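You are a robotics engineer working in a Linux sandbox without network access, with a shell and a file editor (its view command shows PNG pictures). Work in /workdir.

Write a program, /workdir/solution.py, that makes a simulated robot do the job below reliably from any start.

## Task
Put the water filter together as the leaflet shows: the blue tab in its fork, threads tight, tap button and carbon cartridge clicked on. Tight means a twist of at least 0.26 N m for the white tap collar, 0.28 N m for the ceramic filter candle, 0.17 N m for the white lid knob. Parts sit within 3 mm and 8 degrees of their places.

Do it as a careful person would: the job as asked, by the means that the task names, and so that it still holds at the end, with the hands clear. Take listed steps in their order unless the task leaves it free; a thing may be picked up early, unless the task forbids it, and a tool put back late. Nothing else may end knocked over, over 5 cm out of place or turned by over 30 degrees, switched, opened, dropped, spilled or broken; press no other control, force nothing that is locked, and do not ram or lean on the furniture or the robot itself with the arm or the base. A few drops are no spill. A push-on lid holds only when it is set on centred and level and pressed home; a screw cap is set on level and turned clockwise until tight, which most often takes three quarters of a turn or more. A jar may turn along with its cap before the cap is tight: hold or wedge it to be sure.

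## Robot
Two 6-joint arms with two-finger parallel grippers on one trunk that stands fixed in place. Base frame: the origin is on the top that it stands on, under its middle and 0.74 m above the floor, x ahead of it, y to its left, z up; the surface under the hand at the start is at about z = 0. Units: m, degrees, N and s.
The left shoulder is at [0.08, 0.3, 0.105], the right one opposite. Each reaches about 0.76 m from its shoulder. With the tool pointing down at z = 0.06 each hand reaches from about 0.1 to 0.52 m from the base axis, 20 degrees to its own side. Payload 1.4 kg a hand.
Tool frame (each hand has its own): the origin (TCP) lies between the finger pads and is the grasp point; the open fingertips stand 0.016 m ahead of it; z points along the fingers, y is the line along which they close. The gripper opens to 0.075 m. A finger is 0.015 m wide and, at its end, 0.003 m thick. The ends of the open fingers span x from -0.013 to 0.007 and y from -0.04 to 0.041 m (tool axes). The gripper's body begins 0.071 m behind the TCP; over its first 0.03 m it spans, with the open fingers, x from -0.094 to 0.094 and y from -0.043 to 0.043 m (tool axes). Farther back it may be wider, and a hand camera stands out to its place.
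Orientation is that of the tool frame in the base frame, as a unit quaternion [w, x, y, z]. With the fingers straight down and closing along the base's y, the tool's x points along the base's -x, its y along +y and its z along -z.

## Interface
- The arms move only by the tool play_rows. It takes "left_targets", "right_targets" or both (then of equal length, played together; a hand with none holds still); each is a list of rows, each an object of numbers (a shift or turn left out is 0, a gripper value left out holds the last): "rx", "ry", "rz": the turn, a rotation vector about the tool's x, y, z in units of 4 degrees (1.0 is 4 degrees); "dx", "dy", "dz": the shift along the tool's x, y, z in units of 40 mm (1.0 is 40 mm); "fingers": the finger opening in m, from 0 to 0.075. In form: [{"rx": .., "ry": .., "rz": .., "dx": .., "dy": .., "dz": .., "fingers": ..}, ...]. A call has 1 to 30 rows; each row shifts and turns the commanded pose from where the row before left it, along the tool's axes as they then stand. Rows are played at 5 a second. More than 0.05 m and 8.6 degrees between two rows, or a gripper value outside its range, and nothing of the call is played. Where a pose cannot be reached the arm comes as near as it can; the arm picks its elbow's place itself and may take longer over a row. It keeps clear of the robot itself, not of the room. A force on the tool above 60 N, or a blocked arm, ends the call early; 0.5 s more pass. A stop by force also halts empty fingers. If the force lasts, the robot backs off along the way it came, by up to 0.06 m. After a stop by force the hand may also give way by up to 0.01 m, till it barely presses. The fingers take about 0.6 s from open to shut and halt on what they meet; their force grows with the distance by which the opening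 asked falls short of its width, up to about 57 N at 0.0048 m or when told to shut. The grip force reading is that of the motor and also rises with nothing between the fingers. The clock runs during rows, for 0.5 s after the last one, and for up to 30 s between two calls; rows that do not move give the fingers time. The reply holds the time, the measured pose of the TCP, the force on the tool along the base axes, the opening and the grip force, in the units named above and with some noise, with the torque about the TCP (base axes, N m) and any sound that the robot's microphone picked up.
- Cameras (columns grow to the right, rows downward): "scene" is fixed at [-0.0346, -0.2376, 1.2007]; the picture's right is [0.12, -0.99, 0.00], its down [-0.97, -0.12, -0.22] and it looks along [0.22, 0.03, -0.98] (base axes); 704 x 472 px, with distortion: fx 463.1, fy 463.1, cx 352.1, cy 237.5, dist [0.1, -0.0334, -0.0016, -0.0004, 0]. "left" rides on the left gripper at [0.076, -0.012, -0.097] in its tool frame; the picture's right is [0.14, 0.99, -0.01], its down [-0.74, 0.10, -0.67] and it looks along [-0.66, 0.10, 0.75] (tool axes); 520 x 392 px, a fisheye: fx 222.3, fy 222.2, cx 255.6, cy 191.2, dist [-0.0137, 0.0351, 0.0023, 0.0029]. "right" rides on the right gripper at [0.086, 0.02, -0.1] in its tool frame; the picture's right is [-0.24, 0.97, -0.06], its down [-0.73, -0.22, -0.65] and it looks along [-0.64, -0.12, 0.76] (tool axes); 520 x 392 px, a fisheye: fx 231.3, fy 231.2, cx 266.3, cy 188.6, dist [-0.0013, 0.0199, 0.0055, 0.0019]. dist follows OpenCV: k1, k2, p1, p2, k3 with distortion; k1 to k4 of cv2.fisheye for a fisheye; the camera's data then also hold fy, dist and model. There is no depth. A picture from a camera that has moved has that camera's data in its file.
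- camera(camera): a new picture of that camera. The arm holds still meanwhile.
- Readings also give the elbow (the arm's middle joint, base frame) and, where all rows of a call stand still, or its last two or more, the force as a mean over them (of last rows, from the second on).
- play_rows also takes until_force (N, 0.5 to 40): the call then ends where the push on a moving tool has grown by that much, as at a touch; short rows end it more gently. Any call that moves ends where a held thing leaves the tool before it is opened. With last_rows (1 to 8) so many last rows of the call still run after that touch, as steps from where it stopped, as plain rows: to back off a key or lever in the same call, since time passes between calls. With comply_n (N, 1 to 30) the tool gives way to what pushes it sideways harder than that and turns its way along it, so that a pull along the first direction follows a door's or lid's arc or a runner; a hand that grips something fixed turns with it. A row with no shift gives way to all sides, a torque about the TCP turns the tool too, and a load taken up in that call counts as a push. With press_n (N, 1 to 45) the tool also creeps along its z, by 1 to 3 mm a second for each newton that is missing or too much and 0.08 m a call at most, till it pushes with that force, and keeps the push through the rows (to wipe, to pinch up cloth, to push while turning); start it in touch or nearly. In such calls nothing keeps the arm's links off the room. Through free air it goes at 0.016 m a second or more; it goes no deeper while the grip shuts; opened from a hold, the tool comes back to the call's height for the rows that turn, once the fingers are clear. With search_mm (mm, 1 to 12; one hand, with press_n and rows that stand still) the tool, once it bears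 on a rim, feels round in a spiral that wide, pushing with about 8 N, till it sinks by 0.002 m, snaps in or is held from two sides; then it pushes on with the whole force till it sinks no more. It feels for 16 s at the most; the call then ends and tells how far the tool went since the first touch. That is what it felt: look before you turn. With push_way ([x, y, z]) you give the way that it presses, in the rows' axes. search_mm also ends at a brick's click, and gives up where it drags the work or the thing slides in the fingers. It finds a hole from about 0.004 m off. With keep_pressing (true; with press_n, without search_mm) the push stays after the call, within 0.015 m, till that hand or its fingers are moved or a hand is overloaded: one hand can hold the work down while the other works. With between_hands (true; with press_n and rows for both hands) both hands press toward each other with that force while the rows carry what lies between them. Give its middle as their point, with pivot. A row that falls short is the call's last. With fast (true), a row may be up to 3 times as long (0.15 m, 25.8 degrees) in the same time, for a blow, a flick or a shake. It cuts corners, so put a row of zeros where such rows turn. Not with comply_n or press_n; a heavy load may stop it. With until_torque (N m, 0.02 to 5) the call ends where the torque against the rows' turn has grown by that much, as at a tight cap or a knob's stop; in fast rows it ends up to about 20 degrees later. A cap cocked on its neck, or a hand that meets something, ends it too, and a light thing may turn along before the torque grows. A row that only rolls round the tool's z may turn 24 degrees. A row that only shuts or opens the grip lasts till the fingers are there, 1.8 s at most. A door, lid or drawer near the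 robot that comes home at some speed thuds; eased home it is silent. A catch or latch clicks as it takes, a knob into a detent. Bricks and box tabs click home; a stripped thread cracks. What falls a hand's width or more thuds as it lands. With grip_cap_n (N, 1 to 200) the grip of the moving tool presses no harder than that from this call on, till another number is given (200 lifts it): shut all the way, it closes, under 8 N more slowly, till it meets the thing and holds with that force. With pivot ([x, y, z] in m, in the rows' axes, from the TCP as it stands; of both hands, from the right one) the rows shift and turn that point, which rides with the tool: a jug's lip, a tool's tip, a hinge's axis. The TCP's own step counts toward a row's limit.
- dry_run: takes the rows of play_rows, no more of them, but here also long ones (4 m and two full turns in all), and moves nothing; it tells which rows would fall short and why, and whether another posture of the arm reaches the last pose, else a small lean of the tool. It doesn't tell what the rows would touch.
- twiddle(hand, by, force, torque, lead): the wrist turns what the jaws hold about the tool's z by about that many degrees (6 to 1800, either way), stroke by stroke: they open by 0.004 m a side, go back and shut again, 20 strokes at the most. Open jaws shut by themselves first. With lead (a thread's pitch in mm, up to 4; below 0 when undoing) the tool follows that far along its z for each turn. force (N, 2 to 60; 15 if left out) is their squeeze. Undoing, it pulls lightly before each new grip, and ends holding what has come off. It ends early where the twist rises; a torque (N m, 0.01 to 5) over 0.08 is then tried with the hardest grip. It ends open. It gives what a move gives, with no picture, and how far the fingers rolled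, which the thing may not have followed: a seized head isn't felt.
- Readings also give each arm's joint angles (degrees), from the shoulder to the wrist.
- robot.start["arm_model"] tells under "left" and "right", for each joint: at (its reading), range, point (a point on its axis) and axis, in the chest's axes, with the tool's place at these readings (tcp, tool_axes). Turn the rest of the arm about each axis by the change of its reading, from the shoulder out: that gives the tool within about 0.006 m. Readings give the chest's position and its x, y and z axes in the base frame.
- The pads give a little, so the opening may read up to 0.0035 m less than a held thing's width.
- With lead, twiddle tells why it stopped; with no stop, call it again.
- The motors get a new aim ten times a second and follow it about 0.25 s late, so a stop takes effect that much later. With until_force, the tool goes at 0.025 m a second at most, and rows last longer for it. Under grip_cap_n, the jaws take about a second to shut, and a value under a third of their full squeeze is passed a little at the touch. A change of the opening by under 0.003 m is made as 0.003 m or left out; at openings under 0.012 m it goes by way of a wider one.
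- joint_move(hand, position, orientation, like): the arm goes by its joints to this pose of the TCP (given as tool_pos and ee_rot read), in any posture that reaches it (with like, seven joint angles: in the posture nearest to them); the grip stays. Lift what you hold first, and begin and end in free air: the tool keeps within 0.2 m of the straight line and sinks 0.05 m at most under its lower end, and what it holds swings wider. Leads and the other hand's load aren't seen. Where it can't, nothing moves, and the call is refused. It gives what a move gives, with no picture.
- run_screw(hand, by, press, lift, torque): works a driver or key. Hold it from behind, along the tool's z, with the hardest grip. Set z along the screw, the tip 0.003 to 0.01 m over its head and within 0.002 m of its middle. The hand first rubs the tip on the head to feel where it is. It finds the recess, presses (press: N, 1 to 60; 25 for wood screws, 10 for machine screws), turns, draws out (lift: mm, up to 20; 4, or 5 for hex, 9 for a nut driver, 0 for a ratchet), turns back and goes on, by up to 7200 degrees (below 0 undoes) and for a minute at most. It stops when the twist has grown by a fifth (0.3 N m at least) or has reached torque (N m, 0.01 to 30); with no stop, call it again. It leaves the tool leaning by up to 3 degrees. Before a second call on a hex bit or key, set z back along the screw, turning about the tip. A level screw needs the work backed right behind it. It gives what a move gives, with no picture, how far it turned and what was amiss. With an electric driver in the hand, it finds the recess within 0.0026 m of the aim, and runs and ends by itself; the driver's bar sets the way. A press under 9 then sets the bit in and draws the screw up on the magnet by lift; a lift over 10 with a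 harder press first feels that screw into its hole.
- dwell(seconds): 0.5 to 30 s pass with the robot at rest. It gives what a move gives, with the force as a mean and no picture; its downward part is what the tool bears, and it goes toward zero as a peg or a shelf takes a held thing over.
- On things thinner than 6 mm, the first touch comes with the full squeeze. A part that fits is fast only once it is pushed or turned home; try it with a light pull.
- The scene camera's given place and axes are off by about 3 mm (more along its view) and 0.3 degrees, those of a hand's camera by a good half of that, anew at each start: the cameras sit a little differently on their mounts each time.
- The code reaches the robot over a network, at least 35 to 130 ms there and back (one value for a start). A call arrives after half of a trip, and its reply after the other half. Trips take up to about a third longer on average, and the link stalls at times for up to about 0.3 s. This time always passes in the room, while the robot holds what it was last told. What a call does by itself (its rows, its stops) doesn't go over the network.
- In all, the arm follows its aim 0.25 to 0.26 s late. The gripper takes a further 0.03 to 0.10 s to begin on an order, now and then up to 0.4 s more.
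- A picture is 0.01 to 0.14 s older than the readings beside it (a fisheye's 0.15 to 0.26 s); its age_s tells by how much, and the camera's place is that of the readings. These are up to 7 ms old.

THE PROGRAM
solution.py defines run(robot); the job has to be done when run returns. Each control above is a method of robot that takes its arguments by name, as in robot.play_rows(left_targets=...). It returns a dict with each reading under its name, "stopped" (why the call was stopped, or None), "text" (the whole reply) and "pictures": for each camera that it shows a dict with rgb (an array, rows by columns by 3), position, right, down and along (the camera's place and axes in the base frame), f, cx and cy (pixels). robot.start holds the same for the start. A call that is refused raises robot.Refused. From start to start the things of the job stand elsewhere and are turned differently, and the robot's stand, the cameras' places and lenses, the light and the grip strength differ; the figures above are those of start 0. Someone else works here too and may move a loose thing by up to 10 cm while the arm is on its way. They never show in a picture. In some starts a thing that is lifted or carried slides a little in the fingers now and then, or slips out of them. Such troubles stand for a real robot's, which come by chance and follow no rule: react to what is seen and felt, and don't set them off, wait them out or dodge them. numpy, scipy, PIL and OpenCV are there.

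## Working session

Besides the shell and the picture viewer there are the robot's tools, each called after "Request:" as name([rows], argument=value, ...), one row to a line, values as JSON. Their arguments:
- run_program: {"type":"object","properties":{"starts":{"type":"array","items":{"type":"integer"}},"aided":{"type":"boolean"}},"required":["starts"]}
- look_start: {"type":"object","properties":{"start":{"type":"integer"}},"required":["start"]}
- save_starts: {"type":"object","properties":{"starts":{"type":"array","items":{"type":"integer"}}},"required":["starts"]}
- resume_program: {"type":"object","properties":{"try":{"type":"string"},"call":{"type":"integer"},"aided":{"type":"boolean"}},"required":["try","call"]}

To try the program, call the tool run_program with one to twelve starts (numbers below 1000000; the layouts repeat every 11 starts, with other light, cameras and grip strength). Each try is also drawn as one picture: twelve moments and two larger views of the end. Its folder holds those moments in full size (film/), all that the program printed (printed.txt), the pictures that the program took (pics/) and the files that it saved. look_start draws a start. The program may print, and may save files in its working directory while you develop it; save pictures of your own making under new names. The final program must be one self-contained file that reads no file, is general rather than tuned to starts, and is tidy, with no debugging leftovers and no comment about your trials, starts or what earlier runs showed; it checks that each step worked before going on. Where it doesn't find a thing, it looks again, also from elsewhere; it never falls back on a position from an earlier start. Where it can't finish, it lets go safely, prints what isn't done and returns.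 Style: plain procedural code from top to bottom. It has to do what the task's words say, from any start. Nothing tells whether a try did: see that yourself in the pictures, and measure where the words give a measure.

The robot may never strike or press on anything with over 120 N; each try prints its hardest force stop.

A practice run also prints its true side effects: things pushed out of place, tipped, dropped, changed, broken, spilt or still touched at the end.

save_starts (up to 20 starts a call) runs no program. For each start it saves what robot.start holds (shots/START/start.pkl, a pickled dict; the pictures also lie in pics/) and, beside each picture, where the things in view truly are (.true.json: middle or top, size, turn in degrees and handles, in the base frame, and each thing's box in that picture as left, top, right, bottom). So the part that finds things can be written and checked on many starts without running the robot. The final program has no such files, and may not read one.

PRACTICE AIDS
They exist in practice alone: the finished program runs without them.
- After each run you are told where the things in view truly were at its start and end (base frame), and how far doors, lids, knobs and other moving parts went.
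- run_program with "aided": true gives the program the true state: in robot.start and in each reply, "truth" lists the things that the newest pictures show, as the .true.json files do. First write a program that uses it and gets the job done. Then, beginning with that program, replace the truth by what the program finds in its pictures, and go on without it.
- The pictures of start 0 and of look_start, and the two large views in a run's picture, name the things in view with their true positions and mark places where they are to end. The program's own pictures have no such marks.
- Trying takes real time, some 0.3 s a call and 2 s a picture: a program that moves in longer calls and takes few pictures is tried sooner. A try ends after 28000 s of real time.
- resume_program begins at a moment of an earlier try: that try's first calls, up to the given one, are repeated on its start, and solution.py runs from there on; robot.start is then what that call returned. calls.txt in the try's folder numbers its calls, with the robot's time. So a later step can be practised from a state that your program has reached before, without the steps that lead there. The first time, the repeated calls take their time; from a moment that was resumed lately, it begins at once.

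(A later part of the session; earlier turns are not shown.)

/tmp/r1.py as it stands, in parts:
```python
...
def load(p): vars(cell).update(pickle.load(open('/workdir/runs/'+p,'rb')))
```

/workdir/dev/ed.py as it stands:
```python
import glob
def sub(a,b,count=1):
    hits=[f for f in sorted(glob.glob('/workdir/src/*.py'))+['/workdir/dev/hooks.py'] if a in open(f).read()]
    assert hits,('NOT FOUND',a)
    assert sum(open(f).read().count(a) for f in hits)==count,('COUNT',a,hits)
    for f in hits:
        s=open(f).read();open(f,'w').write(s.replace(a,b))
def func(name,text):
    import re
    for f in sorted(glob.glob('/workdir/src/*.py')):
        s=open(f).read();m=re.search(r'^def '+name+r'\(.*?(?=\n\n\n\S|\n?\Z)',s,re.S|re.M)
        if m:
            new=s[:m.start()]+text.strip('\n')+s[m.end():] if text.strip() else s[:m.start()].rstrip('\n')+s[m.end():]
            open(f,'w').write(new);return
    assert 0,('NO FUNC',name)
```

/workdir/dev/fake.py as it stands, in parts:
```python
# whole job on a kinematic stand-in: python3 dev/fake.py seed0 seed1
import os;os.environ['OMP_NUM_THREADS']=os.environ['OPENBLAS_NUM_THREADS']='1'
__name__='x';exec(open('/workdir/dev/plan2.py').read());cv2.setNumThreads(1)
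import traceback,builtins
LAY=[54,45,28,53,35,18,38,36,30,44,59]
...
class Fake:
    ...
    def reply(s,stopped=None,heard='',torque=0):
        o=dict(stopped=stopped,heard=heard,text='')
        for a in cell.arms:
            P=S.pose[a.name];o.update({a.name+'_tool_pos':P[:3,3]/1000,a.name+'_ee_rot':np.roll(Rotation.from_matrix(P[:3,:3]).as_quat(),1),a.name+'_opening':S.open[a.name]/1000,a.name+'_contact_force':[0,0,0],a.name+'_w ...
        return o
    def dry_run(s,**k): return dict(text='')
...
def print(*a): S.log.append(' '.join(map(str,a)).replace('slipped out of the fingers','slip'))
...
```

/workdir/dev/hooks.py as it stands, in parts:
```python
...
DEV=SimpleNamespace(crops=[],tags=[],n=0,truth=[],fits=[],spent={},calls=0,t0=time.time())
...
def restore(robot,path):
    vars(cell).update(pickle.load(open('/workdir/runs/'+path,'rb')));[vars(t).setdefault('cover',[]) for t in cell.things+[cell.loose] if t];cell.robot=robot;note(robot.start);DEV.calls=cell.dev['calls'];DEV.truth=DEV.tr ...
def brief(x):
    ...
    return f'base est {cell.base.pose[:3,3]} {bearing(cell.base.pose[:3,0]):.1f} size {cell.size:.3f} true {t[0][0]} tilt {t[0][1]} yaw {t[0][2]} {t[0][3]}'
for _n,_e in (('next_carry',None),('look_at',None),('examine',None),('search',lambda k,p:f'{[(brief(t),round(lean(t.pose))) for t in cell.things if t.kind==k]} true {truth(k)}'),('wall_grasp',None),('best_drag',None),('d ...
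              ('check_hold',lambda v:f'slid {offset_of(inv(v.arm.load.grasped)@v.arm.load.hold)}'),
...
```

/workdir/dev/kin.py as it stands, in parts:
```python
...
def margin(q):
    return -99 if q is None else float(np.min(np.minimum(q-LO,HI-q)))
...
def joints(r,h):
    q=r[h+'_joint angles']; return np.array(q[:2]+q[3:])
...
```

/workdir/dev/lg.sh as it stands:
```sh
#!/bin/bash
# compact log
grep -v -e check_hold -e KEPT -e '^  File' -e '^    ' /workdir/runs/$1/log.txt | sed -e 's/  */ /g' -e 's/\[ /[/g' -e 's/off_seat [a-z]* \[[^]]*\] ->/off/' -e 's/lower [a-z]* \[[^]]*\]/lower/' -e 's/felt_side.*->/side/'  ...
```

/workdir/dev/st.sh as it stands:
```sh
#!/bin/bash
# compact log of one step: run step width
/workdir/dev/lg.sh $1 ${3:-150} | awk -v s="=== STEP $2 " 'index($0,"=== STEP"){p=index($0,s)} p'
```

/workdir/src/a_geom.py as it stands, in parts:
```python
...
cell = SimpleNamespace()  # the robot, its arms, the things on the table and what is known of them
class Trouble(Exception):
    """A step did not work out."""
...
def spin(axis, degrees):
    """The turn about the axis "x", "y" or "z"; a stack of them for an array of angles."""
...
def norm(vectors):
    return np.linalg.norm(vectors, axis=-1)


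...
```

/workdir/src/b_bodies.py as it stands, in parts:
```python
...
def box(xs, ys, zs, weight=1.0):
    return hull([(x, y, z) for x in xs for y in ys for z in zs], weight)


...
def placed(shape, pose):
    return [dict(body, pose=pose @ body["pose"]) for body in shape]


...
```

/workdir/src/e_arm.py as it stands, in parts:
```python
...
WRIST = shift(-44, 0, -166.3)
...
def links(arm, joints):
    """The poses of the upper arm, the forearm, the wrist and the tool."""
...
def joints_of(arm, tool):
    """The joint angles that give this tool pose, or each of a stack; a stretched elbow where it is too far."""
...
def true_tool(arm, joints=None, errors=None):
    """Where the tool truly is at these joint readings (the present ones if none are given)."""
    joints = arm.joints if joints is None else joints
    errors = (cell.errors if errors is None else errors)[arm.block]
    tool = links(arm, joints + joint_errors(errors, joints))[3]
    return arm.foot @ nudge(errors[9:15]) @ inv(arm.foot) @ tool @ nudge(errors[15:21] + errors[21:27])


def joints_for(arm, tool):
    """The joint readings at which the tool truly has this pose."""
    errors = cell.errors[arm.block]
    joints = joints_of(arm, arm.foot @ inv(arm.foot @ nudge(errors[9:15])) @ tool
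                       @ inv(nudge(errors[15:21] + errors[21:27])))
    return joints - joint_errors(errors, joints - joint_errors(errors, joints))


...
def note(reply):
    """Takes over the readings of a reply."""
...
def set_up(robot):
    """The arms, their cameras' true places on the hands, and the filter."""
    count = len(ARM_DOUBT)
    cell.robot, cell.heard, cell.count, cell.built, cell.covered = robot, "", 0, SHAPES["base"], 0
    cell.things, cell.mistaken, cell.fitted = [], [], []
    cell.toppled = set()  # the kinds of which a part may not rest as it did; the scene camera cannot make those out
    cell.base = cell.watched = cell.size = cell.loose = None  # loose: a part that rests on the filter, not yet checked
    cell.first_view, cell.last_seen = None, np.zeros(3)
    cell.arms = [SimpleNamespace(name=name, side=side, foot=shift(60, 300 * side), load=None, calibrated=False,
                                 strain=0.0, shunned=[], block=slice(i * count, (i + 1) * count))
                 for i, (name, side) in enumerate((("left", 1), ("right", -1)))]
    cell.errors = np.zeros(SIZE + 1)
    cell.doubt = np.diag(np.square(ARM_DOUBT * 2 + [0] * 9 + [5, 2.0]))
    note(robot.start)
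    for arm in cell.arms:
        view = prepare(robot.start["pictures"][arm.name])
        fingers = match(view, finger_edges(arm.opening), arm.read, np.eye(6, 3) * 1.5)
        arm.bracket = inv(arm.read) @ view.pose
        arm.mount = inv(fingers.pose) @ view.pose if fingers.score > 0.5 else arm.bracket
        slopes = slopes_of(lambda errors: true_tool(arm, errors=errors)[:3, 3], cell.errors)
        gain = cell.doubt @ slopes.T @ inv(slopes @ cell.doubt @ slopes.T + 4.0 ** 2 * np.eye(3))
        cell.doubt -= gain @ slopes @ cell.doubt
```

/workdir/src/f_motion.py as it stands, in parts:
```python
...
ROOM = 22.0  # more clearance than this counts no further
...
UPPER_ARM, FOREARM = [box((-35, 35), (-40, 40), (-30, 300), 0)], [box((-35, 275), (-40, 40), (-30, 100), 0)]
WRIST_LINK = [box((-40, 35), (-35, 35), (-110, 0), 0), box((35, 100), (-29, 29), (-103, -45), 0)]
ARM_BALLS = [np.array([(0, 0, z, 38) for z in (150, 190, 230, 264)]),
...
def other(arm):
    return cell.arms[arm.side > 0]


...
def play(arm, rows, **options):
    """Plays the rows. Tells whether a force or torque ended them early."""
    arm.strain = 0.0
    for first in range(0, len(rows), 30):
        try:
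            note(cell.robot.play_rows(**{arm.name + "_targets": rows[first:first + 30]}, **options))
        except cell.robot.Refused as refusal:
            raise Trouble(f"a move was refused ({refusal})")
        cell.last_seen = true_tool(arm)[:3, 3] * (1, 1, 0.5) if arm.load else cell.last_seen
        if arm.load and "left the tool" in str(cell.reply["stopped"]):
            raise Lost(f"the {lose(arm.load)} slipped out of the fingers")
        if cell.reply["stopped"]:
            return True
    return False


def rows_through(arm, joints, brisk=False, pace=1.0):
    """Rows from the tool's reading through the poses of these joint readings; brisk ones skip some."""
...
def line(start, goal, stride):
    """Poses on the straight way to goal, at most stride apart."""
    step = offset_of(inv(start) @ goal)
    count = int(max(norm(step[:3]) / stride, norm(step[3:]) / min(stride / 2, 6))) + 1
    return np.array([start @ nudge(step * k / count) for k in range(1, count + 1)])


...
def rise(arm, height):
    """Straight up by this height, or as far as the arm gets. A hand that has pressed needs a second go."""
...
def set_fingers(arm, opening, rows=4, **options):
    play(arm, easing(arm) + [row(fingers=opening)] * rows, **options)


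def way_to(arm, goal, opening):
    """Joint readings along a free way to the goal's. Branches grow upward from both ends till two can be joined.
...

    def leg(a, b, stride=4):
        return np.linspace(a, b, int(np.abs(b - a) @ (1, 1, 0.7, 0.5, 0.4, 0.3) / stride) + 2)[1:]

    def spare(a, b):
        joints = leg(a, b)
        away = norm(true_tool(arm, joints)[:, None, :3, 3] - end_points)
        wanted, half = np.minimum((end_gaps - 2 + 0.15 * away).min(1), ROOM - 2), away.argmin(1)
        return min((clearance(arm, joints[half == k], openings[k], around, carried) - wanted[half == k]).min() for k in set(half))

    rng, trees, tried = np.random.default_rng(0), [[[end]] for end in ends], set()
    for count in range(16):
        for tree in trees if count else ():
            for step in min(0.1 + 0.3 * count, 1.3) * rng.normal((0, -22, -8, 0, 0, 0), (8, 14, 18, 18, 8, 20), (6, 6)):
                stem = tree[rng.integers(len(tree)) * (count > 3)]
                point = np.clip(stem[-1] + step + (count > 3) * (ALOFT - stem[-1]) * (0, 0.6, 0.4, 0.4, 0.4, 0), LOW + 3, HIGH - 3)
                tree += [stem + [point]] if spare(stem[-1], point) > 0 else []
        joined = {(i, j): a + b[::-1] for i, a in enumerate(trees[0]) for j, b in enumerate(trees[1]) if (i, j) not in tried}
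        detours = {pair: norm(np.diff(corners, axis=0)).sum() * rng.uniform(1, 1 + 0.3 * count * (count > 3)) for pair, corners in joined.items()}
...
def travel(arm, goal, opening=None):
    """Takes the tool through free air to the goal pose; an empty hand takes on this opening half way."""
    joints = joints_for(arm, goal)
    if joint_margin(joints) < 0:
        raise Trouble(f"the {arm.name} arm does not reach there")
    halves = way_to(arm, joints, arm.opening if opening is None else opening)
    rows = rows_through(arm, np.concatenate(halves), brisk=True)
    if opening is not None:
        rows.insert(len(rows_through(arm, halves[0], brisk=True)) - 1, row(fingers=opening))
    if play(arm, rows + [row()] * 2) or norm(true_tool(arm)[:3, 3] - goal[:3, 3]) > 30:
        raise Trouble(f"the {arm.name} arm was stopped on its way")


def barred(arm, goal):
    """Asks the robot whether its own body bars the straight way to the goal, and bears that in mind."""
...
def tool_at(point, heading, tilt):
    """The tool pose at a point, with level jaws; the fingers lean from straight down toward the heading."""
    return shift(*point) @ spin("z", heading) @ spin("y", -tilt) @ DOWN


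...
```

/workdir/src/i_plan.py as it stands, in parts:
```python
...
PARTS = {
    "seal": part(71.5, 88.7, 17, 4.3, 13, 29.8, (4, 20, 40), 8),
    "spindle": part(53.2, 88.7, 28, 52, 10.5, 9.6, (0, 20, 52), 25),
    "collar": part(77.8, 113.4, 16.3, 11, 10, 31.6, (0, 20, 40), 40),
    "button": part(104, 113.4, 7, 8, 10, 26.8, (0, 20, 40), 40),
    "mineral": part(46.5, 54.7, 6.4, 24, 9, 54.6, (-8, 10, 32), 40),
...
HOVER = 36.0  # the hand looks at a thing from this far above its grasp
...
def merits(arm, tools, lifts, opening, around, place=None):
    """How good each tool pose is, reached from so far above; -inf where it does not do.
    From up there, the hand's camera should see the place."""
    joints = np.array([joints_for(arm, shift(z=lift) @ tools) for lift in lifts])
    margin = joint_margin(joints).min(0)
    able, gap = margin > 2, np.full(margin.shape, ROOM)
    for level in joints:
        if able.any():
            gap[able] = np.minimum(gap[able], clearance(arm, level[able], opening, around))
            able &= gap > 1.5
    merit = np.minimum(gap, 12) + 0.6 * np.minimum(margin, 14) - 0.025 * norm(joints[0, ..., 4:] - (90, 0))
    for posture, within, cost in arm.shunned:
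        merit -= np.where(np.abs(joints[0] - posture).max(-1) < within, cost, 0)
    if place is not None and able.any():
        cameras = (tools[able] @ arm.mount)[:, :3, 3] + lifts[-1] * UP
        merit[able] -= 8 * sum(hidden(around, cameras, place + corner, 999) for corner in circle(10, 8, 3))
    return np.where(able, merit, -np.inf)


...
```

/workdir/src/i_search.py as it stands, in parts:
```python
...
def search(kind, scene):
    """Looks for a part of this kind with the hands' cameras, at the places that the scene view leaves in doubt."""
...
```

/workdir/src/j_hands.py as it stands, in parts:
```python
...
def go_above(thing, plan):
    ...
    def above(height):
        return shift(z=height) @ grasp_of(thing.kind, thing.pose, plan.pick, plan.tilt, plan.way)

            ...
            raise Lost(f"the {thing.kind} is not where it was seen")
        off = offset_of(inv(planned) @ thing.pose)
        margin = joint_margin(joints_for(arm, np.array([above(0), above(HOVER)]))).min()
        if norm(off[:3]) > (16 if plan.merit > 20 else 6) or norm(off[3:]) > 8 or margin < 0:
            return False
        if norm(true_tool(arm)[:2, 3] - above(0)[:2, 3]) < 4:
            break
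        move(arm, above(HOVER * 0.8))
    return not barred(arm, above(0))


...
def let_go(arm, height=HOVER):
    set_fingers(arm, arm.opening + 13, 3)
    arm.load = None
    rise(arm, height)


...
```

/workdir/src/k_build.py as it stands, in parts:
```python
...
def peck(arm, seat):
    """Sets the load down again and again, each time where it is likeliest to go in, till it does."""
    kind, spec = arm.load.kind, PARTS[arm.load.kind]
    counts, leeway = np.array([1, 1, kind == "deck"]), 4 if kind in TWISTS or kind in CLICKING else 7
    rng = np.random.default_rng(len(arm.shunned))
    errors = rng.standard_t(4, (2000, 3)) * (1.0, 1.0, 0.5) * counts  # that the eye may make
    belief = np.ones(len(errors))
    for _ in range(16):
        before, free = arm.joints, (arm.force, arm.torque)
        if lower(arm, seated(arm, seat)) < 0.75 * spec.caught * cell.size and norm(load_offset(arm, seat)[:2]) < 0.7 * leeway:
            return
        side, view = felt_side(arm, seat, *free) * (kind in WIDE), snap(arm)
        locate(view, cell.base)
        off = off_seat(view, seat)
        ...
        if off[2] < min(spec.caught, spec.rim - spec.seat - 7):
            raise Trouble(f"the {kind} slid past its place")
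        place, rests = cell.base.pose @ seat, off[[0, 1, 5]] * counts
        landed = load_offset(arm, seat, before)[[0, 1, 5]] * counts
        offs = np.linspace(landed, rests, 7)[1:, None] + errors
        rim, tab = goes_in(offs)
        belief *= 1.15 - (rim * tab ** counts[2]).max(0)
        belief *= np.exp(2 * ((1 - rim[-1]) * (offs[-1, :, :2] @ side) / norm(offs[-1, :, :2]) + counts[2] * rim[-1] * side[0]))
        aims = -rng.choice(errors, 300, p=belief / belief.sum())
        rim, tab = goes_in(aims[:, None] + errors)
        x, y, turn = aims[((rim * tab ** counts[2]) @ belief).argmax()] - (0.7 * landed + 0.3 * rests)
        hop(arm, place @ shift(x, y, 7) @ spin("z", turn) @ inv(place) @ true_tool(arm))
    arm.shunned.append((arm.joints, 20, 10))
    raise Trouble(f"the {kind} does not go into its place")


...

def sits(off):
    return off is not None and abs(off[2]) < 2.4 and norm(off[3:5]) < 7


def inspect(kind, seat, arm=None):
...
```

```bash
cd /workdir && dev/st.sh 072_start39 0 170 | head -24; dev/st.sh 072_start47 7 170 | head -5;  grep -n -B22 -A6 "washer did not sit well" runs/072_start47/log.txt | cut -c1-190
```

```text
[55|88] === STEP 0 ('seal', 0)
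[55|88] next_carry seal [246.3 -27.8 67.7] -> (seal[173. -4. -2.] plan(right w0 t20 70>130 sFalse m33) None)
[66|136] calibrate right -> None base est [363.9 -3.5 -1.1] -77.9 size 0.967 true [341. -16. 61.] tilt 0 yaw -78.0 [-0.001, 0.124]
[68|140] examine view seal[172. -5. -1.] [172.1 -5.2 -1.2] 5 -> fit(0.91 v0.0 l0)
[69|140] barred right [171.2 -7.6 15.8] -> False
[69|140] go_above seal[172. -5. -1.] plan(right w0 t20 70>130 sFalse m33) -> True
[72|147] lower 3 -> 6.0 F[0.7 0.1 4. ] T[0.0, 0.13, 0.04] o45.4 z15.8
seal: the fingers missed the seal: they stand 0 mm apart
[130|244] survey -> view missing []
[130|244] next_carry seal [246.7 -28.4 68. ] -> (seal[119. 13. -1.] plan(right w0 t20 80>130 sFalse m33) None)
[134|261] examine view seal[118. 12. -1.] [117.9 12.4 -1.3] 5 -> fit(0.92 v0.0 l0)
[137|264] barred right [117. 9.9 15.6] -> False
[137|264] go_above seal[117. 12. -1.] plan(right w0 t20 80>130 sFalse m33) -> True
[140|270] lower 3 -> 6.6 F[0.1 -0.5 4.1] T[-0.01, 0.13, 0.03] o44.5 z16.2
[141|273] grip right seal 0 -> None F[0.3 0.3 2.7] T[-0.02, 0.09, -0.01] o15.4 z16.2
[144|277] off [-0.6 0.8 31.6 -0.3 0.4 0.1]
[146|279] off [-0.9 0.2 23.2 -0.4 0.6 -0.4]
[148|281] off [-0.5 -0.4 22.6 -0.1 0.3 -0. ]
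[150|288] lower 2 -> 17.9 F[-0.5 -0.6 3.5] T[-0.02, -0.04, -0.05] o15.4 z103.0
[153|293] best_hand fn (8 14 20 28) (-6 15 36) 36.9 True -> (right 28 170.0 110.0)
[168|323] lower 4 -> 1.9 F[-0.4 0.5 5.2] T[-0.01, 0.03, 0.04] o17.9 z102.0
[175|336] lower 4 -> 2.9 F[0.1 -0.5 6.1] T[-0.07, -0.01, -0.03] o17.9 z102.9
[176|337] best_hand fn (8 14 20 28 36 44) (0 33) 25.6 False -> (right 20 130.0 0.0)
[184|350] lower 5 -> 11.9 F[0.1 0.1 5.9] T[-0.06, 0.02, -0.01] o22.1 z101.0
[482|873] === STEP 7 ('washer', 0)
[482|873] next_carry washer [477.2 -46.5 127.5] -> (washer[309. -313. 2.] plan(right w0 t28 0>110 sFalse m20) None)
[485|882] examine view washer[306. -311. 2.] [306.2 -310.7 1.9] 5 -> fit(0.75 v0.0 l0)
[486|882] barred right [302.6 -310.7 18.8] -> False
[486|882] go_above washer[306. -311. 2.] plan(right w0 t28 0>110 sFalse m20) -> True
272-[520|940] IN by readings [ 1.  -1.8  0.  -0.2 -0.5 -0. ]
273-[522|943] KEPT p8.pkl
274-[523|943] seat_check left washer [-45.1   0.  132.2] -> [ 0.1 -0.5 -0.2  7.  -5.1  0. ]
275-[523|943] best_hand fn (20 32 44 56 68) (0) 45 True -> (left 44 80.0 100.0)
276-[525|946] seat_check left washer [-45.1   0.  132.2] -> [ 0.7 -0.4 -0.8  9.5  0.1  0. ]
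277-[527|950] seat_check left washer [-45.1   0.  132.2] -> [-0.1  0.4 -0.8 -2.  -9.  -0. ]
278-[527|950] best_hand fn (8 14 20 28 36 44) (0 27) 21 False -> (left 28 40.0 0.0)
279-[534|960] lower left [423.4   7.8 148.2] 5 -> 0.3 F[ 2.4 -1.8  4.9] T[0.04, 0.01, -0.01] o17.1 z148.5
280-[535|962]   bear 7 0 moved [-0.   0.1 -0.8] [0.1 0.2 0.1] F[-1.4  1.4  6.2] T[-0.02, -0.06, -0.04] o17.1 z147.7 
281-[538|964] seat_check left washer [-45.1   0.  132.2] -> [ 0.1 -0.5 -0.2  6.8 -5.3  0. ]
282-[538|964] best_hand fn (20 32 44 56 68) (0) 45 True -> (left 44 90.0 110.0)
283-[540|968] seat_check left washer [-45.1   0.  132.2] -> [ 0.7 -0.2 -0.9  9.2  1.9  0. ]
284-[542|973] seat_check left washer [-45.1   0.  132.2] -> [-0.2  0.2 -0.7 -1.8 -9.1  0. ]
285-[542|973] best_hand fn (8 14 20 28 36 44) (0 27) 21 False -> (left 28 40.0 0.0)
286-[550|984] lower left [423.5   7.5 148.2] 5 -> 0.3 F[ 0.7 -0.5  6.8] T[0.04, 0.01, -0.02] o17.1 z148.5
287-[551|986]   bear 7 0 moved [-0.3  0.4 -0.9] [0.3 0.4 0. ] F[-1.7  1.6  8.1] T[-0.02, 0.02, 0.01] o17.1 z147.7 
288-[554|988] seat_check left washer [-45.1   0.  132.2] -> [ 0.1 -0.5 -0.4  7.1 -5.   0. ]
289-[554|988] best_hand fn (20 32 44 56 68) (0) 45 True -> (left 44 90.0 110.0)
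290-[556|991] seat_check left washer [-45.1   0.  132.2] -> [ 0.7 -0.1 -0.9  9.3  2.3  0. ]
291-[558|996] seat_check left washer [-45.1   0.  132.2] -> [-0.1  0.3 -0.8 -2.  -8.8 -0. ]
292-[564|1007] grip left washer 0 -> None F[-2.7  2.2  6.5] T[-0.09, 0.09, 0.01] o31.0 z142.8
293-[566|1009] take_off [-45.1   0.  132.2] [ 0.1 -0.1 -0.8  7.1 -5.   0. ] -> None
294:washer: the washer did not sit well
295-[573|1022] survey -> view missing []
296-[575|1029] check_hold view -> fit(0.60 v3.0 l8) slid [-1.4  0.1  0.5  0.2  7.5 -0. ]
297-[577|1030] check_hold view -> fit(0.59 v3.0 l1) slid [-1.4  0.1  0.5  0.3  7.6 -0. ]
298-[579|1038] lower left [139.2 -37.9   1.9] -> 13.9 F[-1.3  2.2  5.8] T[-0.01, -0.14, 0.1] o31.0 z15.9
299-[582|1040] set_down left [140.  -40.    1.8] -70.0 -> None
300-[582|1040] next_carry washer [426.1   6.2 127.3] -> (washer[139. -39.   2.] plan(left w0 t28 -70>40 sFalse m20) None)
```

```bash
cd /workdir && mkdir -p old/v15 && cp src/*.py old/v15/ && cat > /tmp/e.py <<'EOF'
exec(open('/workdir/dev/ed.py').read())
func('let_go','''def let_go(arm):
    squashed = arm.load and PARTS[arm.load.kind].flat
    set_fingers(arm, (PARTS[arm.load.kind].width * cell.size if squashed else arm.opening) + 13, 3)
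    arm.load = None
    rise(arm, HOVER)
''')
func('sits','''def sits(off):
    """A part that is all the way down cannot lean much, whatever it seems to do."""
    return off is not None and abs(off[2]) < 2.4 and norm(off[3:5]) < (7 if off[2] > 0.5 else 11)
''')
sub('''    able, gap = margin > 2, np.full(margin.shape, ROOM)
''','''    able, gap = margin > 2, np.full(margin.shape, ROOM)
    around = around + placed(ELBOW_ROOM, links(other(arm), joints_of(other(arm), parked(other(arm))))[0])
''')
sub('np.abs(joints[0] - posture).max(-1) < within','np.abs(joints - posture).max(-1).min(0) < within')
sub('''WRIST_LINK = [''','''ELBOW_ROOM = [box((-50, 50), (-56, 56), (-40, 310), 0)]  # what a hand leaves free round the other upper arm
WRIST_LINK = [''')
func('park','''def parked(arm, heading=55):
    """The tool's pose with the arm high and so far to its own side."""
    return arm.foot @ spin("z", heading * arm.side) @ tool_at((290, 0, 260), 0, 40)


def park(arm, heading=55):
    if norm((true_tool(arm) - parked(arm, heading))[:3, 3]) > 30:
        travel(arm, parked(arm, heading))
''')
func('barred','''def barred(arm, way):
    """Asks the robot whether its own body bars the way through these joint readings, and bears that in mind."""
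    way = way[::-(len(way) // 30 + 1)][::-1]
    with suppress(cell.robot.Refused):
        answer = cell.robot.dry_run(**{arm.name + "_targets": rows_through(arm, way, pace=99)})["text"]
        if short := re.search(r"fall short: row (\\d+)", answer):
            arm.shunned.append((way[int(short[1]) - 1], 7, np.inf))
            return True
    return False
''')
sub('return not barred(arm, above(0))','return not barred(arm, joints_for(arm, line(true_tool(arm), above(0), 15.0)))')
sub('''    halves = way_to(arm, joints, arm.opening if opening is None else opening)
    rows = rows_through''','''    for _ in range(5):
        halves = way_to(arm, joints, arm.opening if opening is None else opening)
        if not barred(arm, np.concatenate(halves)):
            break
    else:
        raise Trouble(f"the robot is in its {arm.name} arm's way")
    rows = rows_through''')
sub('''        joints = leg(a, b)
        away = norm(true_tool(arm, joints)[:, None, :3, 3] - end_points)
''','''        joints = leg(a, b)
        tools = true_tool(arm, joints)
        over_foot = norm((tools @ WRIST - arm.foot)[:, :2, 3]).min() < 110  # where the arm cannot follow
        if over_foot or any(np.abs(joints - posture).max(1).min() < within for posture, within in bars):
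            return -1
        away = norm(tools[:, None, :3, 3] - end_points)
''')
sub('''
    def leg(a, b, stride=4):''','''    bars = [(posture, min(14, 0.8 * np.abs(ends - posture).max(1).min())) for posture, _, cost in arm.shunned if cost == np.inf]

    def leg(a, b, stride=4):''')
sub('rng, trees, tried = np.random.default_rng(0),','rng, trees, tried = cell.rng,')
sub('''    rng = np.random.default_rng(len(arm.shunned))
    errors = rng.standard_t''','''    errors = cell.rng.standard_t''')
sub('aims = -rng.choice(','aims = -cell.rng.choice(')
sub('''    cell.first_view, cell.last_seen = None, np.zeros(3)''','''    cell.first_view, cell.last_seen, cell.rng = None, np.zeros(3), np.random.default_rng(0)''')
sub('''        if cell.reply["stopped"]:
            return True
    return False''','''        if cell.reply["stopped"] or "out of reach" in cell.reply["text"]:
            break
    return bool(rows and cell.reply["stopped"])''')
EOF
python3 /tmp/e.py; grep -n "let_go(\|rng\|park(" src/*.py; grep -n "barred" dev/hooks.py | cut -c1-50; grep -h "out of reach" runs/0[4-7]*/log.txt | sed 's/.*approached as far as the arm can: //; s/[0-9.]\+/N/g' | sort | uniq -c | sort -rn | head
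```

```text
src/c_vision.py:147:    rng = np.random.default_rng(0)
src/c_vision.py:150:    guesses = rng.normal(size=(int(np.clip(25 * (metric ** 2).sum(), 300, 8000)), count)) * 1.3
src/c_vision.py:160:        guesses = np.concatenate([best, np.repeat(best, 40, 0) + rng.normal(size=(len(best) * 40, count)) @ scatter.T])
src/e_arm.py:106:    cell.first_view, cell.last_seen, cell.rng = None, np.zeros(3), np.random.default_rng(0)
src/f_motion.py:189:    rng, trees, tried = cell.rng, [[[end]] for end in ends], set()
src/f_motion.py:192:            for step in min(0.1 + 0.3 * count, 1.3) * rng.normal((0, -22, -8, 0, 0, 0), (8, 14, 18, 18, 8, 20), (6, 6)):
src/f_motion.py:193:                stem = tree[rng.integers(len(tree)) * (count > 3)]
src/f_motion.py:197:        detours = {pair: norm(np.diff(corners, axis=0)).sum() * rng.uniform(1, 1 + 0.3 * count * (count > 3)) for pair, corners in joined.items()}
src/f_motion.py:245:def park(arm, heading=55):
src/g_look.py:144:    park(other(arm))
src/h_scene.py:343:        park(arm, 105)
src/h_scene.py:351:        park(arm, 105)
src/i_search.py:55:            park(other(arm))
src/j_hands.py:62:    park(other(arm))
src/j_hands.py:116:def let_go(arm):
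src/j_hands.py:137:    let_go(arm)
src/j_hands.py:151:    park(other(arm))
src/k_build.py:65:    errors = cell.rng.standard_t(4, (2000, 3)) * (1.0, 1.0, 0.5) * counts  # that the eye may make
src/k_build.py:84:        aims = -cell.rng.choice(errors, 300, p=belief / belief.sum())
src/k_build.py:122:    park(other(arm))
src/k_build.py:145:    park(other(arm))
src/k_build.py:201:        return park(arm)
src/k_build.py:224:        park(other(arm))
src/k_build.py:240:                let_go(hand)
src/k_build.py:297:            park(other(arm))
src/k_build.py:333:    let_go(arm)
src/k_build.py:344:        park(other(plan.arm))
src/z_run.py:83:        park(arm)
75:for _n,_e in (('next_carry',None),('look_at',No
     32 row N (row N: the arm would meet the robot's body; short by N m and N degrees)
      6 row N (row N: the arm would meet the other arm; short by N m and N degrees)
      6 row N (row N: the arm can't take that pose from this posture; short by N m and N degrees)
      3 row N (row N: joint N at its end (N is at the shoulder); short by N m and N degrees)
      1 row N (row N: the arm would meet the other arm; short by N m and N degrees) | stopped in row N (left hand): the arm was blocked (arm near the other arm); the commanded pose is now the measured one
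      1 row N (row N: the arm can't take that pose from this posture; short by N m and N degrees) | the left forearm leant on something, up to N N | the left forearm leant on something, up to N N=
      1 row N (row N: the arm can't take that pose from this posture; short by N m and N degrees) | hardest press of base, trunk or arm so far: N N | hardest press of base, trunk or arm so far=N N
```

```bash
cd /workdir && grep -l "can't take that pose" runs/0[4-7]*/log.txt; python3 - <<'EOF'
import re
s=open('/workdir/dev/hooks.py').read()
s=s.replace("('barred',None),","").replace("cell.robot=robot;note(robot.start);DEV.calls","cell.rng=np.random.default_rng(0);cell.robot=robot;note(robot.start);DEV.calls")
open('/workdir/dev/hooks.py','w').write(s);print('barred' in s)
s=open('/workdir/dev/plan2.py').read()
s=s.replace("import os\n","import os\ncell.rng=np.random.default_rng(0)\n",1)
open('/workdir/dev/plan2.py','w').write(s)
EOF
(python3 dev/fake.py "[30,4,56]" > /tmp/f2.txt &) ; python3 dev/fake.py "[35,37,48]" | cut -c1-500; sleep 5; cat /tmp/f2.txt | cut -c1-500
```

```text
runs/057_start2/log.txt
runs/069_start20/log.txt
runs/072_start39/log.txt
False
35 L28 ok 47s sleeve: the sleeve slip; fell [352. 221.] 90; moved knob[171. 259.] | washer:lower/peck/put_in/place:hand:base=-1
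37 L35 ok 37s candle: no free way for the left arm; sleeve: the sleeve slip; fell [359. -44.] 0 | sleeve:travel/put_in/place:load:base=0 sleeve:rise/take/fetch:load:feet=-6
48 L35 ok 48s button: the button slip; fell [210. 190.] 180; sleeve: the sleeve slip; fell [466. -30.] 90; moved sleeve[ 79. -62.]; drag[466. -30.] l90 True; sleeve: the sleeve lay where no hand could grip it | washer:lower/peck/put_in/place:hand:base=-1 sleeve:rise/take/fetch:load:feet=-9
30 L30 ok 35s candle: the candle slip; fell [363. -82.] 0 | washer:lower/peck/put_in/place:hand:base=-1
4 L35 ok 42s candle: the candle slip; fell [509. -92.] 90 | washer:lower/peck/put_in/place:hand:base=-1 sleeve:rise/take/fetch:load:feet=-7
56 L45 ok 34s spindle: the spindle slip; fell [253. -51.] 0.0; deck: the deck slip; fell [539. 304.] 0 | 
```

```bash
cd /workdir && for r in 37 39 47; do grep "base est" runs/072_start$r/log.txt | grep -v calibrate | sed 's/.*yaw \([-0-9.]*\) .*/\1/' | tr '\n' ' '; echo; grep "=== STEP" runs/072_start$r/log.txt | sed 's/\[\([0-9]*\)|.*/\1/' | tr '\n' ' '; echo; done; dev/st.sh 072_start39 2 160 | sed -n 1,70p
```

```text
-91.0 -91.0 -91.0 -91.0 -91.0 -91.0 -91.0 -91.0 -91.0 -91.0 -92.0 -92.0 -93.0 -93.0 -93.0 -93.0 -93.0 -93.0 -93.0 
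55 126 147 254 279 313 358 380 401 426 446 538 610 677 704 724 743 766 783 
-78.0 -77.0 -78.0 -78.0 -78.0 -78.0 -78.0 -78.0 -78.0 -78.0 -85.0 -91.0 -102.0 -102.0 -102.0 -102.0 -102.0 -102.0 
55 193 220 302 331 349 384 413 434 455 476 592 659 754 773 793 814 839 859 
-75.0 -75.0 -75.0 -75.0 -75.0 -75.0 -75.0 -75.0 -75.0 -75.0 -75.0 -75.0 -76.0 -76.0 -76.0 -76.0 -76.0 -76.0 -76.0 
55 225 245 340 387 430 461 482 501 604 626 728 855 935 956 982 1005 1030 1050 
[220|410] === STEP 2 ('collar', 0)
[220|410] next_carry collar [247.5 -30.1 74.2] -> (collar[355. 284. -1.] plan(left w0 t40 50>90 s80.0 m21) None)
[222|416] examine view collar[355. 284. -1.] [354.8 283.8 -1. ] 5 -> fit(0.41 v0.0 l0)
[223|416] barred left [352.4 280.9 19.6] -> False
[223|416] go_above collar[355. 284. -1.] plan(left w0 t40 50>90 s80.0 m21) -> True
[227|424] grip left collar 0 -> None F[-0.4 0.5 -0.1] T[-0.02, 0.03, 0.0] o29.1 z19.3
[230|428] off [-1.8 -0.2 48.4 0. -0.8 -0.4]
[232|431] off [-0.2 -0.2 41.7 -0.1 0.1 0.2]
[234|438] lower -> 4.1 F[-1.6 -0.3 6.4] T[0.05, 0.02, 0.05] o29.1 z99.4
[234|438] IN by readings [0.3 0.7 4.2 -0.1 -0.2 0.1]
[235|439] bear 7 0 moved [-1. 0. -0.9] [-0. 0.5 0. ] F[-2.7 -2. 11.9] T[0.07, -0.15, 0.05] o29.1 z98.5 
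[236|442] bear 7 -80.0 moved [-0.6 0.6 0.8] [0.2 0.5 -79.8] F[-0.5 -0.9 3.1] T[0.12, -0.08, 0.04] o29.1 z99.4 
[238|445] best_hand fn [0. 4. 8. 12. 16. 20. 24. 28. 32. 36. 40.] (0 20) 44.5 True -> (left 28.0 100.0 100.0)
[238|445] wall_grasp right ({'planes': ([[-0.8, -0. {'planes': ([[-1. , 0. {'planes': ([[-0.8, 0. {'planes': ([[-1. , -0. {'planes': ([[-1., -0., {'planes': ([[
[243|456] grip right base's wall -> None F[-0.1 -0.1 0.9] T[-0.19, -0.03, 0.05] o3.5 z112.5
[245|460] part 0.66 [-0. -0.2 4.3 0.1 0.4] base [364.5 -5.1 -0.5] -77.8 [([508.0, 499.0, 21.0], -87.0), ([249.0, -30.0, 90.0], 132.0)]
[247|464] bear 7 0 moved [-0.4 0.1 -1.4] [-0.2 0.1 -0.7] F[0.7 -4.2 11.4] T[0.54, 0.14, 0.04] o29.1 z97.5 
[248|468] bear 7 -100.0 moved [0.6 1.9 -0.3] [0.9 0.4 -99.1] F[-1.3 4.1 3.8] T[-0.22, -0.15, 0.05] o29.1 z97.2 
[250|471] part 0.73 [-0.1 -0.1 4. -0.1 -0.4] base [363.6 -3.8 -0.4] -77.2 [([508.0, 499.0, 21.0], -87.0), ([249.0, -30.0, 90.0], 32.0)]
[252|475] bear 7 0 moved [-0.8 -0.3 -1.1] [-0.1 0.1 -0.1] F[-0.7 -2.4 12.8] T[-0.02, 0.06, -0.01] o29.1 z97.7 
[253|478] bear 7 -100.0 moved [0.7 0.7 -0.2] [0.4 -0. -99. ] F[-1.6 1.6 5.3] T[0.16, 0.25, 0.08] o29.1 z97.5 
[255|482] part 0.74 [-0.1 -0.1 3.1 -0.4 0.4] base [364.2 -3.9 -0.4] -76.9 [([508.0, 499.0, 21.0], -87.0), ([249.0, -30.0, 89.0], -67.0)]
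[257|486] bear 7 0 moved [-0.6 -0.1 -0.9] [0. -0. 0.] F[1. -1.9 11.3] T[0.09, 0.14, -0.02] o29.4 z97.4 
[258|489] bear 7 -100.0 moved [0.8 0.8 -0.2] [0.2 0. -99.6] F[-1.2 1.9 4.3] T[0.04, 0.0, 0.03] o29.4 z97.2 
[260|492] part 0.74 [0.1 -0.3 2.9 0. -0.3] base [364.2 -3.8 -0.4] -76.7 [([508.0, 499.0, 21.0], -87.0), ([249.0, -30.0, 89.0], -167.0)]
[262|496] bear 7 0 moved [0.1 0.4 -1.4] [0.1 0.1 -0.6] F[0.7 -2.9 10.7] T[0.15, 0.11, 0.02] o28.8 z97.3 
[263|499] bear 7 -100.0 moved [-0.5 1.2 0.5] [0.2 0.3 -98.6] F[0.5 0.4 1.8] T[0.19, 0.37, 0.02] o28.8 z97.8 
[265|503] part 0.72 [0. -0.1 2.1 -0. -0.3] base [364.3 -3.7 -0.5] -76.5 [([508.0, 499.0, 21.0], -87.0), ([249.0, -31.0, 88.0], 92.0)]
[267|507] bear 7 0 moved [-0.2 -0.1 -1. ] [-0.1 -0. -0.4] F[0.5 -1.6 11.1] T[0.11, 0.18, -0.03] o29.1 z97.9 
[268|510] bear 7 -100.0 moved [-0.1 0.8 -0.1] [0.3 0.3 -99.3] F[-1.9 2.2 3.3] T[-0.09, 0.05, 0.03] o29.1 z97.8 
[270|513] part 0.7 [-0.3 -0.4 1.9 -0.5 0.3] base [365. -4.1 -0.5] -76.7 [([508.0, 499.0, 21.0], -87.0), ([249.0, -31.0, 87.0], -6.0)]
[272|517] bear 7 0 moved [-1.3 -0.4 -1.1] [-0.1 -0.1 -0.3] F[0.5 -2. 11.5] T[0.39, 0.41, 0.03] o29.4 z97.7 
[273|521] bear 7 -100.0 moved [0.8 0.6 -0.2] [0.4 0.1 -99.4] F[-0.2 -1.9 5.7] T[0.2, 0.14, 0.05] o29.4 z97.5 
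[275|525] part 0.73 [-0.2 -0.3 1.6 -0.3 0.1] base [364.7 -3.4 -0.6] -76.5 [([508.0, 499.0, 21.0], -87.0), ([249.0, -31.0, 87.0], -106.0)]
[277|529] bear 7 0 moved [-0.9 0. -1. ] [0.1 0.2 0.3] F[-0.5 0.1 9.7] T[0.09, 0.04, 0.01] o28.8 z97.9 
[278|532] bear 7 -100.0 moved [0.2 0.4 0.2] [0.1 0.1 -99.8] F[1.8 -3.4 5. ] T[0.29, 0.21, 0.07] o28.8 z98.1 
[280|535] part 0.7 [-0.1 -0.2 1.1 -0.2 0.1] base [364.8 -4. -0.6] -76.9 [([508.0, 499.0, 21.0], -87.0), ([249.0, -30.0, 86.0], 155.0)]
[282|539] bear 7 0 moved [-1. -0.3 -1.2] [-0.1 -0.1 -0.6] F[0.9 0.5 9. ] T[0.4, 0.41, -0.01] o28.8 z96.9 
[283|543] bear 7 -100.0 moved [0.9 0.7 -0. ] [0.4 0.1 -98.9] F[-2. 0.3 1.6] T[0.06, -0.06, 0.07] o28.8 z96.9 
[285|546] part 0.67 [-0.1 -0.2 0.9 -0.6 0.2] base [364.4 -3.4 -0.7] -76.7 [([508.0, 499.0, 21.0], -87.0), ([249.0, -30.0, 86.0], 55.0)]
[287|550] bear 7 0 moved [-0.4 0.2 -1.3] [0. 0.2 0.2] F[-1. -1. 9.3] T[0.07, 0.05, -0.01] o29.4 z97.4 
[288|553] bear 7 -100.0 moved [0.3 1.3 0.2] [0.6 0.6 -99.7] F[1.9 -2.9 4.1] T[0.23, 0.25, 0.08] o29.4 z97.6 
[290|556] part 0.71 [-0.1 -0.2 -0.5 -0.3 0.1] base [364.8 -4.3 -0.7] -77.0 [([508.0, 499.0, 21.0], -87.0), ([249.0, -30.0, 85.0], -44.0)]
[292|562] bear 7 0 moved [-0.5 0. -1.2] [0. 0.1 -0.1] F[1.1 -4.3 11.7] T[0.25, 0.26, 0.03] o29.1 z97.5 
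[293|562] >> stopped in row 8 (left hand): the torque grew by the amount asked; the commanded pose is now the measured one
[293|564] bear 7 -100.0 moved [0.8 -0.5 0.9] [0. -0.1 -40.8] F[-0.7 4.2 1.3] T[-0.12, 0.06, -0.37] o29.1 z98.4 
[294|565] bear 9 -0.0 moved [-0.8 0.1 -1.4] [0.3 0.4 0.1] F[-0.3 1.5 10.3] T[-0.12, -0.08, -0.23] o29.1 z97.0 
[295|566] bear 9 -3.5 moved [-0. 0.9 0.7] [-0.3 -0.3 -0.8] F[-0.6 -1.7 6.5] T[0.3, -0.24, 0.34] o29.1 z97.7 
[296|567] bear 9 -1.7 moved [-0.1 1.1 -0.5] [-0.1 0.1 -1.4] F[-0.2 -2.4 9.2] T[-0.01, -0.1, 0.39] o29.1 z97.3 
[297|568] bear 9 -1.5 moved [0.1 0.2 0.1] [0.1 0.2 -0.9] F[-1.4 -0.7 7.6] T[0.15, -0.2, 0.49] o29.1 z97.4 
[302|574] seat_check left collar [0. -124.1 77.8] -> [-0.1 -0. -0.3 0.1 0.4 -0. ]
[302|574] base est [366.5 -4.5 -0.6] -78.4 size 0.966 true [344. -16. 61.] tilt 0 yaw -78.0 [-0.001, 0.124] [(([250., -29., 85.]), 0, -89.0, [0.075, 0.095])]
```

```bash
cd /workdir && for s in 10 11 12; do dev/st.sh 072_start39 $s 400 | grep "part \|bear \|best_hand\|plan(" | grep -v "bear 7 0\|go_above" | sed 's/part \([0-9.]*\) \(\[[^]]*\]\) base \(\[[^]]*\]\) \([-0-9.]*\).*/part \2 \4/; s/moved \[[^]]*\]//; s/ o[0-9.]* z.*//' | cut -c1-130 | tail -22; echo; done
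```

```text
[530|985] next_carry candle [409.9 -17.1 132.6] -> (candle[305. -371. 17.] plan(right w0 t66 0>-180 s120.0 m28) None)
[547|1024] bear 7 -120.0  [-0.8 0.1 -119.6] F[-2.6 -3.1 4.2] T[0.12, 0.02, 0.06]
[549|1027] best_hand fn [20. 24. 28. 32. 36. 40. 44. 48. 52. 56. 60. 64. 68.] (0 20) 41.5 True -> (right 68.0 -180.0 120.0)
[551|1032] part [-0.1 0.3 4.8 0.2 1.3] -78.0
[554|1043] bear 7 -120.0  [-0.2 -0.2 -118.7] F[-1.4 0.4 7.1] T[-0.35, -0.04, 0.0]
[556|1046] part [-0.1 -0.3 3.8 -0.2 0.1] -77.9
[559|1056] bear 7 -120.0  [-0.1 -0.2 -119.2] F[-2.1 0.2 6.9] T[-0.34, -0.02, 0.07]
[561|1059] part [-0.1 0.2 3.1 -0.1 0.5] -78.5
[564|1069] bear 7 -120.0  [-0.3 0.1 -119.2] F[-2.1 -1.5 4. ] T[-0.3, -0.2, 0.05]
[566|1072] part [0. 0.3 2.7 -0.2 -0.1] -78.3
[569|1082] bear 7 -120.0  [-0.3 -0.1 -118.9] F[-1.7 -0.1 6.5] T[-0.34, -0.19, 0.05]
[571|1086] part [0.3 0.2 2.5 -0.1 0.2] -78.8
[574|1095] bear 7 -120.0  [0.2 -0.2 -119. ] F[1.2 1.2 5.9] T[-0.53, 0.02, 0.04]
[576|1098] part [0.5 0.5 1.8 -0.2 0.6] -79.0
[579|1108] bear 7 -120.0  [-0. -0.2 -118.7] F[0.1 -0.7 7.9] T[-0.32, 0.34, 0.05]
[581|1111] part [-0.1 0.4 1.8 -0.3 0.1] -79.0
[584|1119] bear 7 -120.0  [0.2 -0.2 -88.3] F[1.5 4.1 2.1] T[-0.29, 0.06, -0.29]
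[585|1121] bear 24 -0.0  [-1.2 0.7 1.3] F[-0.9 0.2 22.9] T[-0.2, -0.11, 0.0]
[586|1122] bear 24 -3.5  [-0.1 0.1 -2.7] F[-2.2 -2.4 23.1] T[-0.22, -0.13, 0.22]
[587|1123] bear 24 -2.9  [-0. -0.1 -2.7] F[-3.1 -3.1 22.9] T[-0.18, -0.17, 0.29]
[588|1124] bear 24 -2.1  [0. -0.2 -1.5] F[-2.1 -2.1 23.3] T[-0.43, -0.15, 0.33]
[589|1126] bear 24 -1.8  [-0. -0.2 -1.4] F[-0.3 -1.5 24.6] T[-0.4, -0.01, 0.5]

[610|1168] bear 7 -90.0  [-0.2 -0.1 -89.2] F[-1.5 2.1 7. ] T[0.21, -0.01, 0.01]
[612|1171] best_hand fn [20. 24. 28. 32. 36. 40. 44. 48. 52. 56. 60. 64. 68.] (0 20) 41.5 True -> (left 56.0 100.0 110.0)
[614|1176] part [0.4 0.2 6.9 0.3 0.4] -86.3
[617|1185] bear 7 -110.0  [-0.1 -0.1 -109.5] F[-1.6 1. 4.9] T[-0.1, 0.0, 0.05]
[619|1188] part [-0.1 0.2 5.2 -0.7 -0.1] -84.5
[622|1197] bear 7 -110.0  [0.3 0.2 -109.4] F[-3.1 1. 4.6] T[-0.19, -0.01, 0.0]
[624|1201] part [0.4 -0.1 4.5 0.6 0.1] -85.2
[627|1208] bear 7 -110.0  [0. -0.1 -109.7] F[-1.8 0.4 2. ] T[-0.39, 0.12, 0.03]
[629|1212] part [0.3 -0.4 4.2 0.5 0.1] -84.6
[632|1219] bear 7 -110.0  [-0.2 -0.4 -109.1] F[-1.7 -1.3 5.3] T[0.04, 0.25, 0.09]
[634|1222] part [0.2 0.1 3.1 0.5 0.1] -84.2
[637|1230] bear 7 -110.0  [0.1 -0. -109.4] F[-1.8 0.3 5.1] T[-0.14, 0.09, 0.04]
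[639|1233] part [-0.1 -0.1 2.5 0.8 0.2] -83.8
[642|1240] bear 7 -110.0  [0.1 0. -109.1] F[-2.4 -0.4 5.4] T[0.23, 0.12, 0.03]
[644|1243] part [-0.2 -0. 1.1 1.1 0.1] -83.8
[647|1251] bear 7 -110.0  [-0.2 -0.1 -109.4] F[-1.4 -0.1 5.5] T[0.14, 0.24, 0.04]
[649|1254] part [0.1 0.2 0.3 0.6 0.2] -84.2
[652|1261] bear 7 -110.0  [0.1 -0. -62.6] F[-0.1 1.1 2.5] T[-0.03, 0.01, -0.09]
[653|1262] bear 24 -0.0  [0.6 1. 0. ] F[-3.9 2.8 22.1] T[-0.11, -0.21, -0.01]
[654|1264] bear 24 -3.5  [-0.3 -0.1 -2.3] F[-4. 1.8 24.1] T[-0.05, -0.02, 0.18]
[655|1265] bear 24 -3.4  [-0.3 0. -2.6] F[-4.8 2.1 23.9] T[-0.1, -0.14, 0.4]
[656|1266] bear 24 -1.5  [0. -0. -1.1] F[-5.3 2.3 23.5] T[-0.11, -0.02, 0.47]

[719|1397] bear 7 -110.0  [0.3 -0.1 -109.2] F[-2.8 1. 4.1] T[-0.03, -0.08, 0.04]
[721|1400] part [-0.1 -0.1 2.6 1.4 0.5] -89.7
[724|1408] bear 7 -110.0  [-0.2 -0.3 -109.3] F[1.8 -1.5 9. ] T[0.4, 0.05, 0.04]
[726|1412] part [0. -0.2 1.5 0.7 0.5] -89.8
[729|1419] bear 7 -110.0  [-0.3 -0.2 -109.7] F[-1.2 0.4 5.6] T[0.05, 0.08, 0.03]
[731|1422] part [-0.1 -0.1 0.5 0.8 0.1] -90.7
[734|1430] bear 7 -110.0  [-0.4 -0.5 -92.7] F[4. -3. 2.7] T[0.1, 0.25, -0.19]
[735|1431] bear 24 -0.0  [0.9 1.2 0.9] F[-0.4 1.1 20.9] T[-0.04, 0.24, 0.0]
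[736|1432] bear 24 -3.5  [0.3 0. -1.9] F[-2. 1.4 24. ] T[0.06, 0.05, 0.33]
[737|1433] bear 24 -2.0  [-0.2 0.1 -2.2] F[-1.8 1.9 24.2] T[0.05, 0.12, 0.29]
[738|1434] bear 24 -2.3  [0.2 0. -1.7] F[-2.3 3.2 22.8] T[-0.08, 0.17, 0.29]
[739|1436] bear 24 -2.2  [-0. -0. -1.8] F[-1.5 2.2 24.7] T[0.02, 0.32, 0.39]
[740|1437] bear 24 -1.5  [0.1 0.1 -1.4] F[-0.3 3.3 23. ] T[-0.07, 0.45, 0.27]
[741|1438] bear 24 -2.5  [-0.1 -0. -2.9] F[-1.2 1.8 23. ] T[-0.03, 0.36, 0.4]
[742|1439] bear 24 -1.5  [0. 0. -1.5] F[-0.6 1.8 22.7] T[0.0, 0.36, 0.34]
[743|1440] bear 24 -1.9  [-0.2 0.1 -1.9] F[-1.4 0.8 23.1] T[-0.02, 0.4, 0.35]
[745|1444] part [0.1 0. 0.1 1.6 0.6] -102.4
[747|1450] bear 24 0  [0.9 0.6 -0.8] F[-2.1 2.5 21.4] T[-0.31, -0.23, -0.3]
[748|1451] bear 24 -110.0  [-2.3 -3.2 -0.3] F[-0.4 1.4 2.1] T[-0.08, -0.18, -0.1]
[749|1452] bear 24 -0.0  [1.3 1.3 -0.7] F[-0.9 0.6 22.9] T[-0.09, -0.27, -0.04]
[750|1453] bear 24 -3.5  [-0.6 -0.6 -1.9] F[-0.6 -3.1 23.1] T[0.18, -0.19, 0.27]
[751|1454] bear 24 -2.7  [-0.1 0.3 -2.2] F[-1.5 -3.1 23.6] T[0.15, -0.03, 0.56]
```

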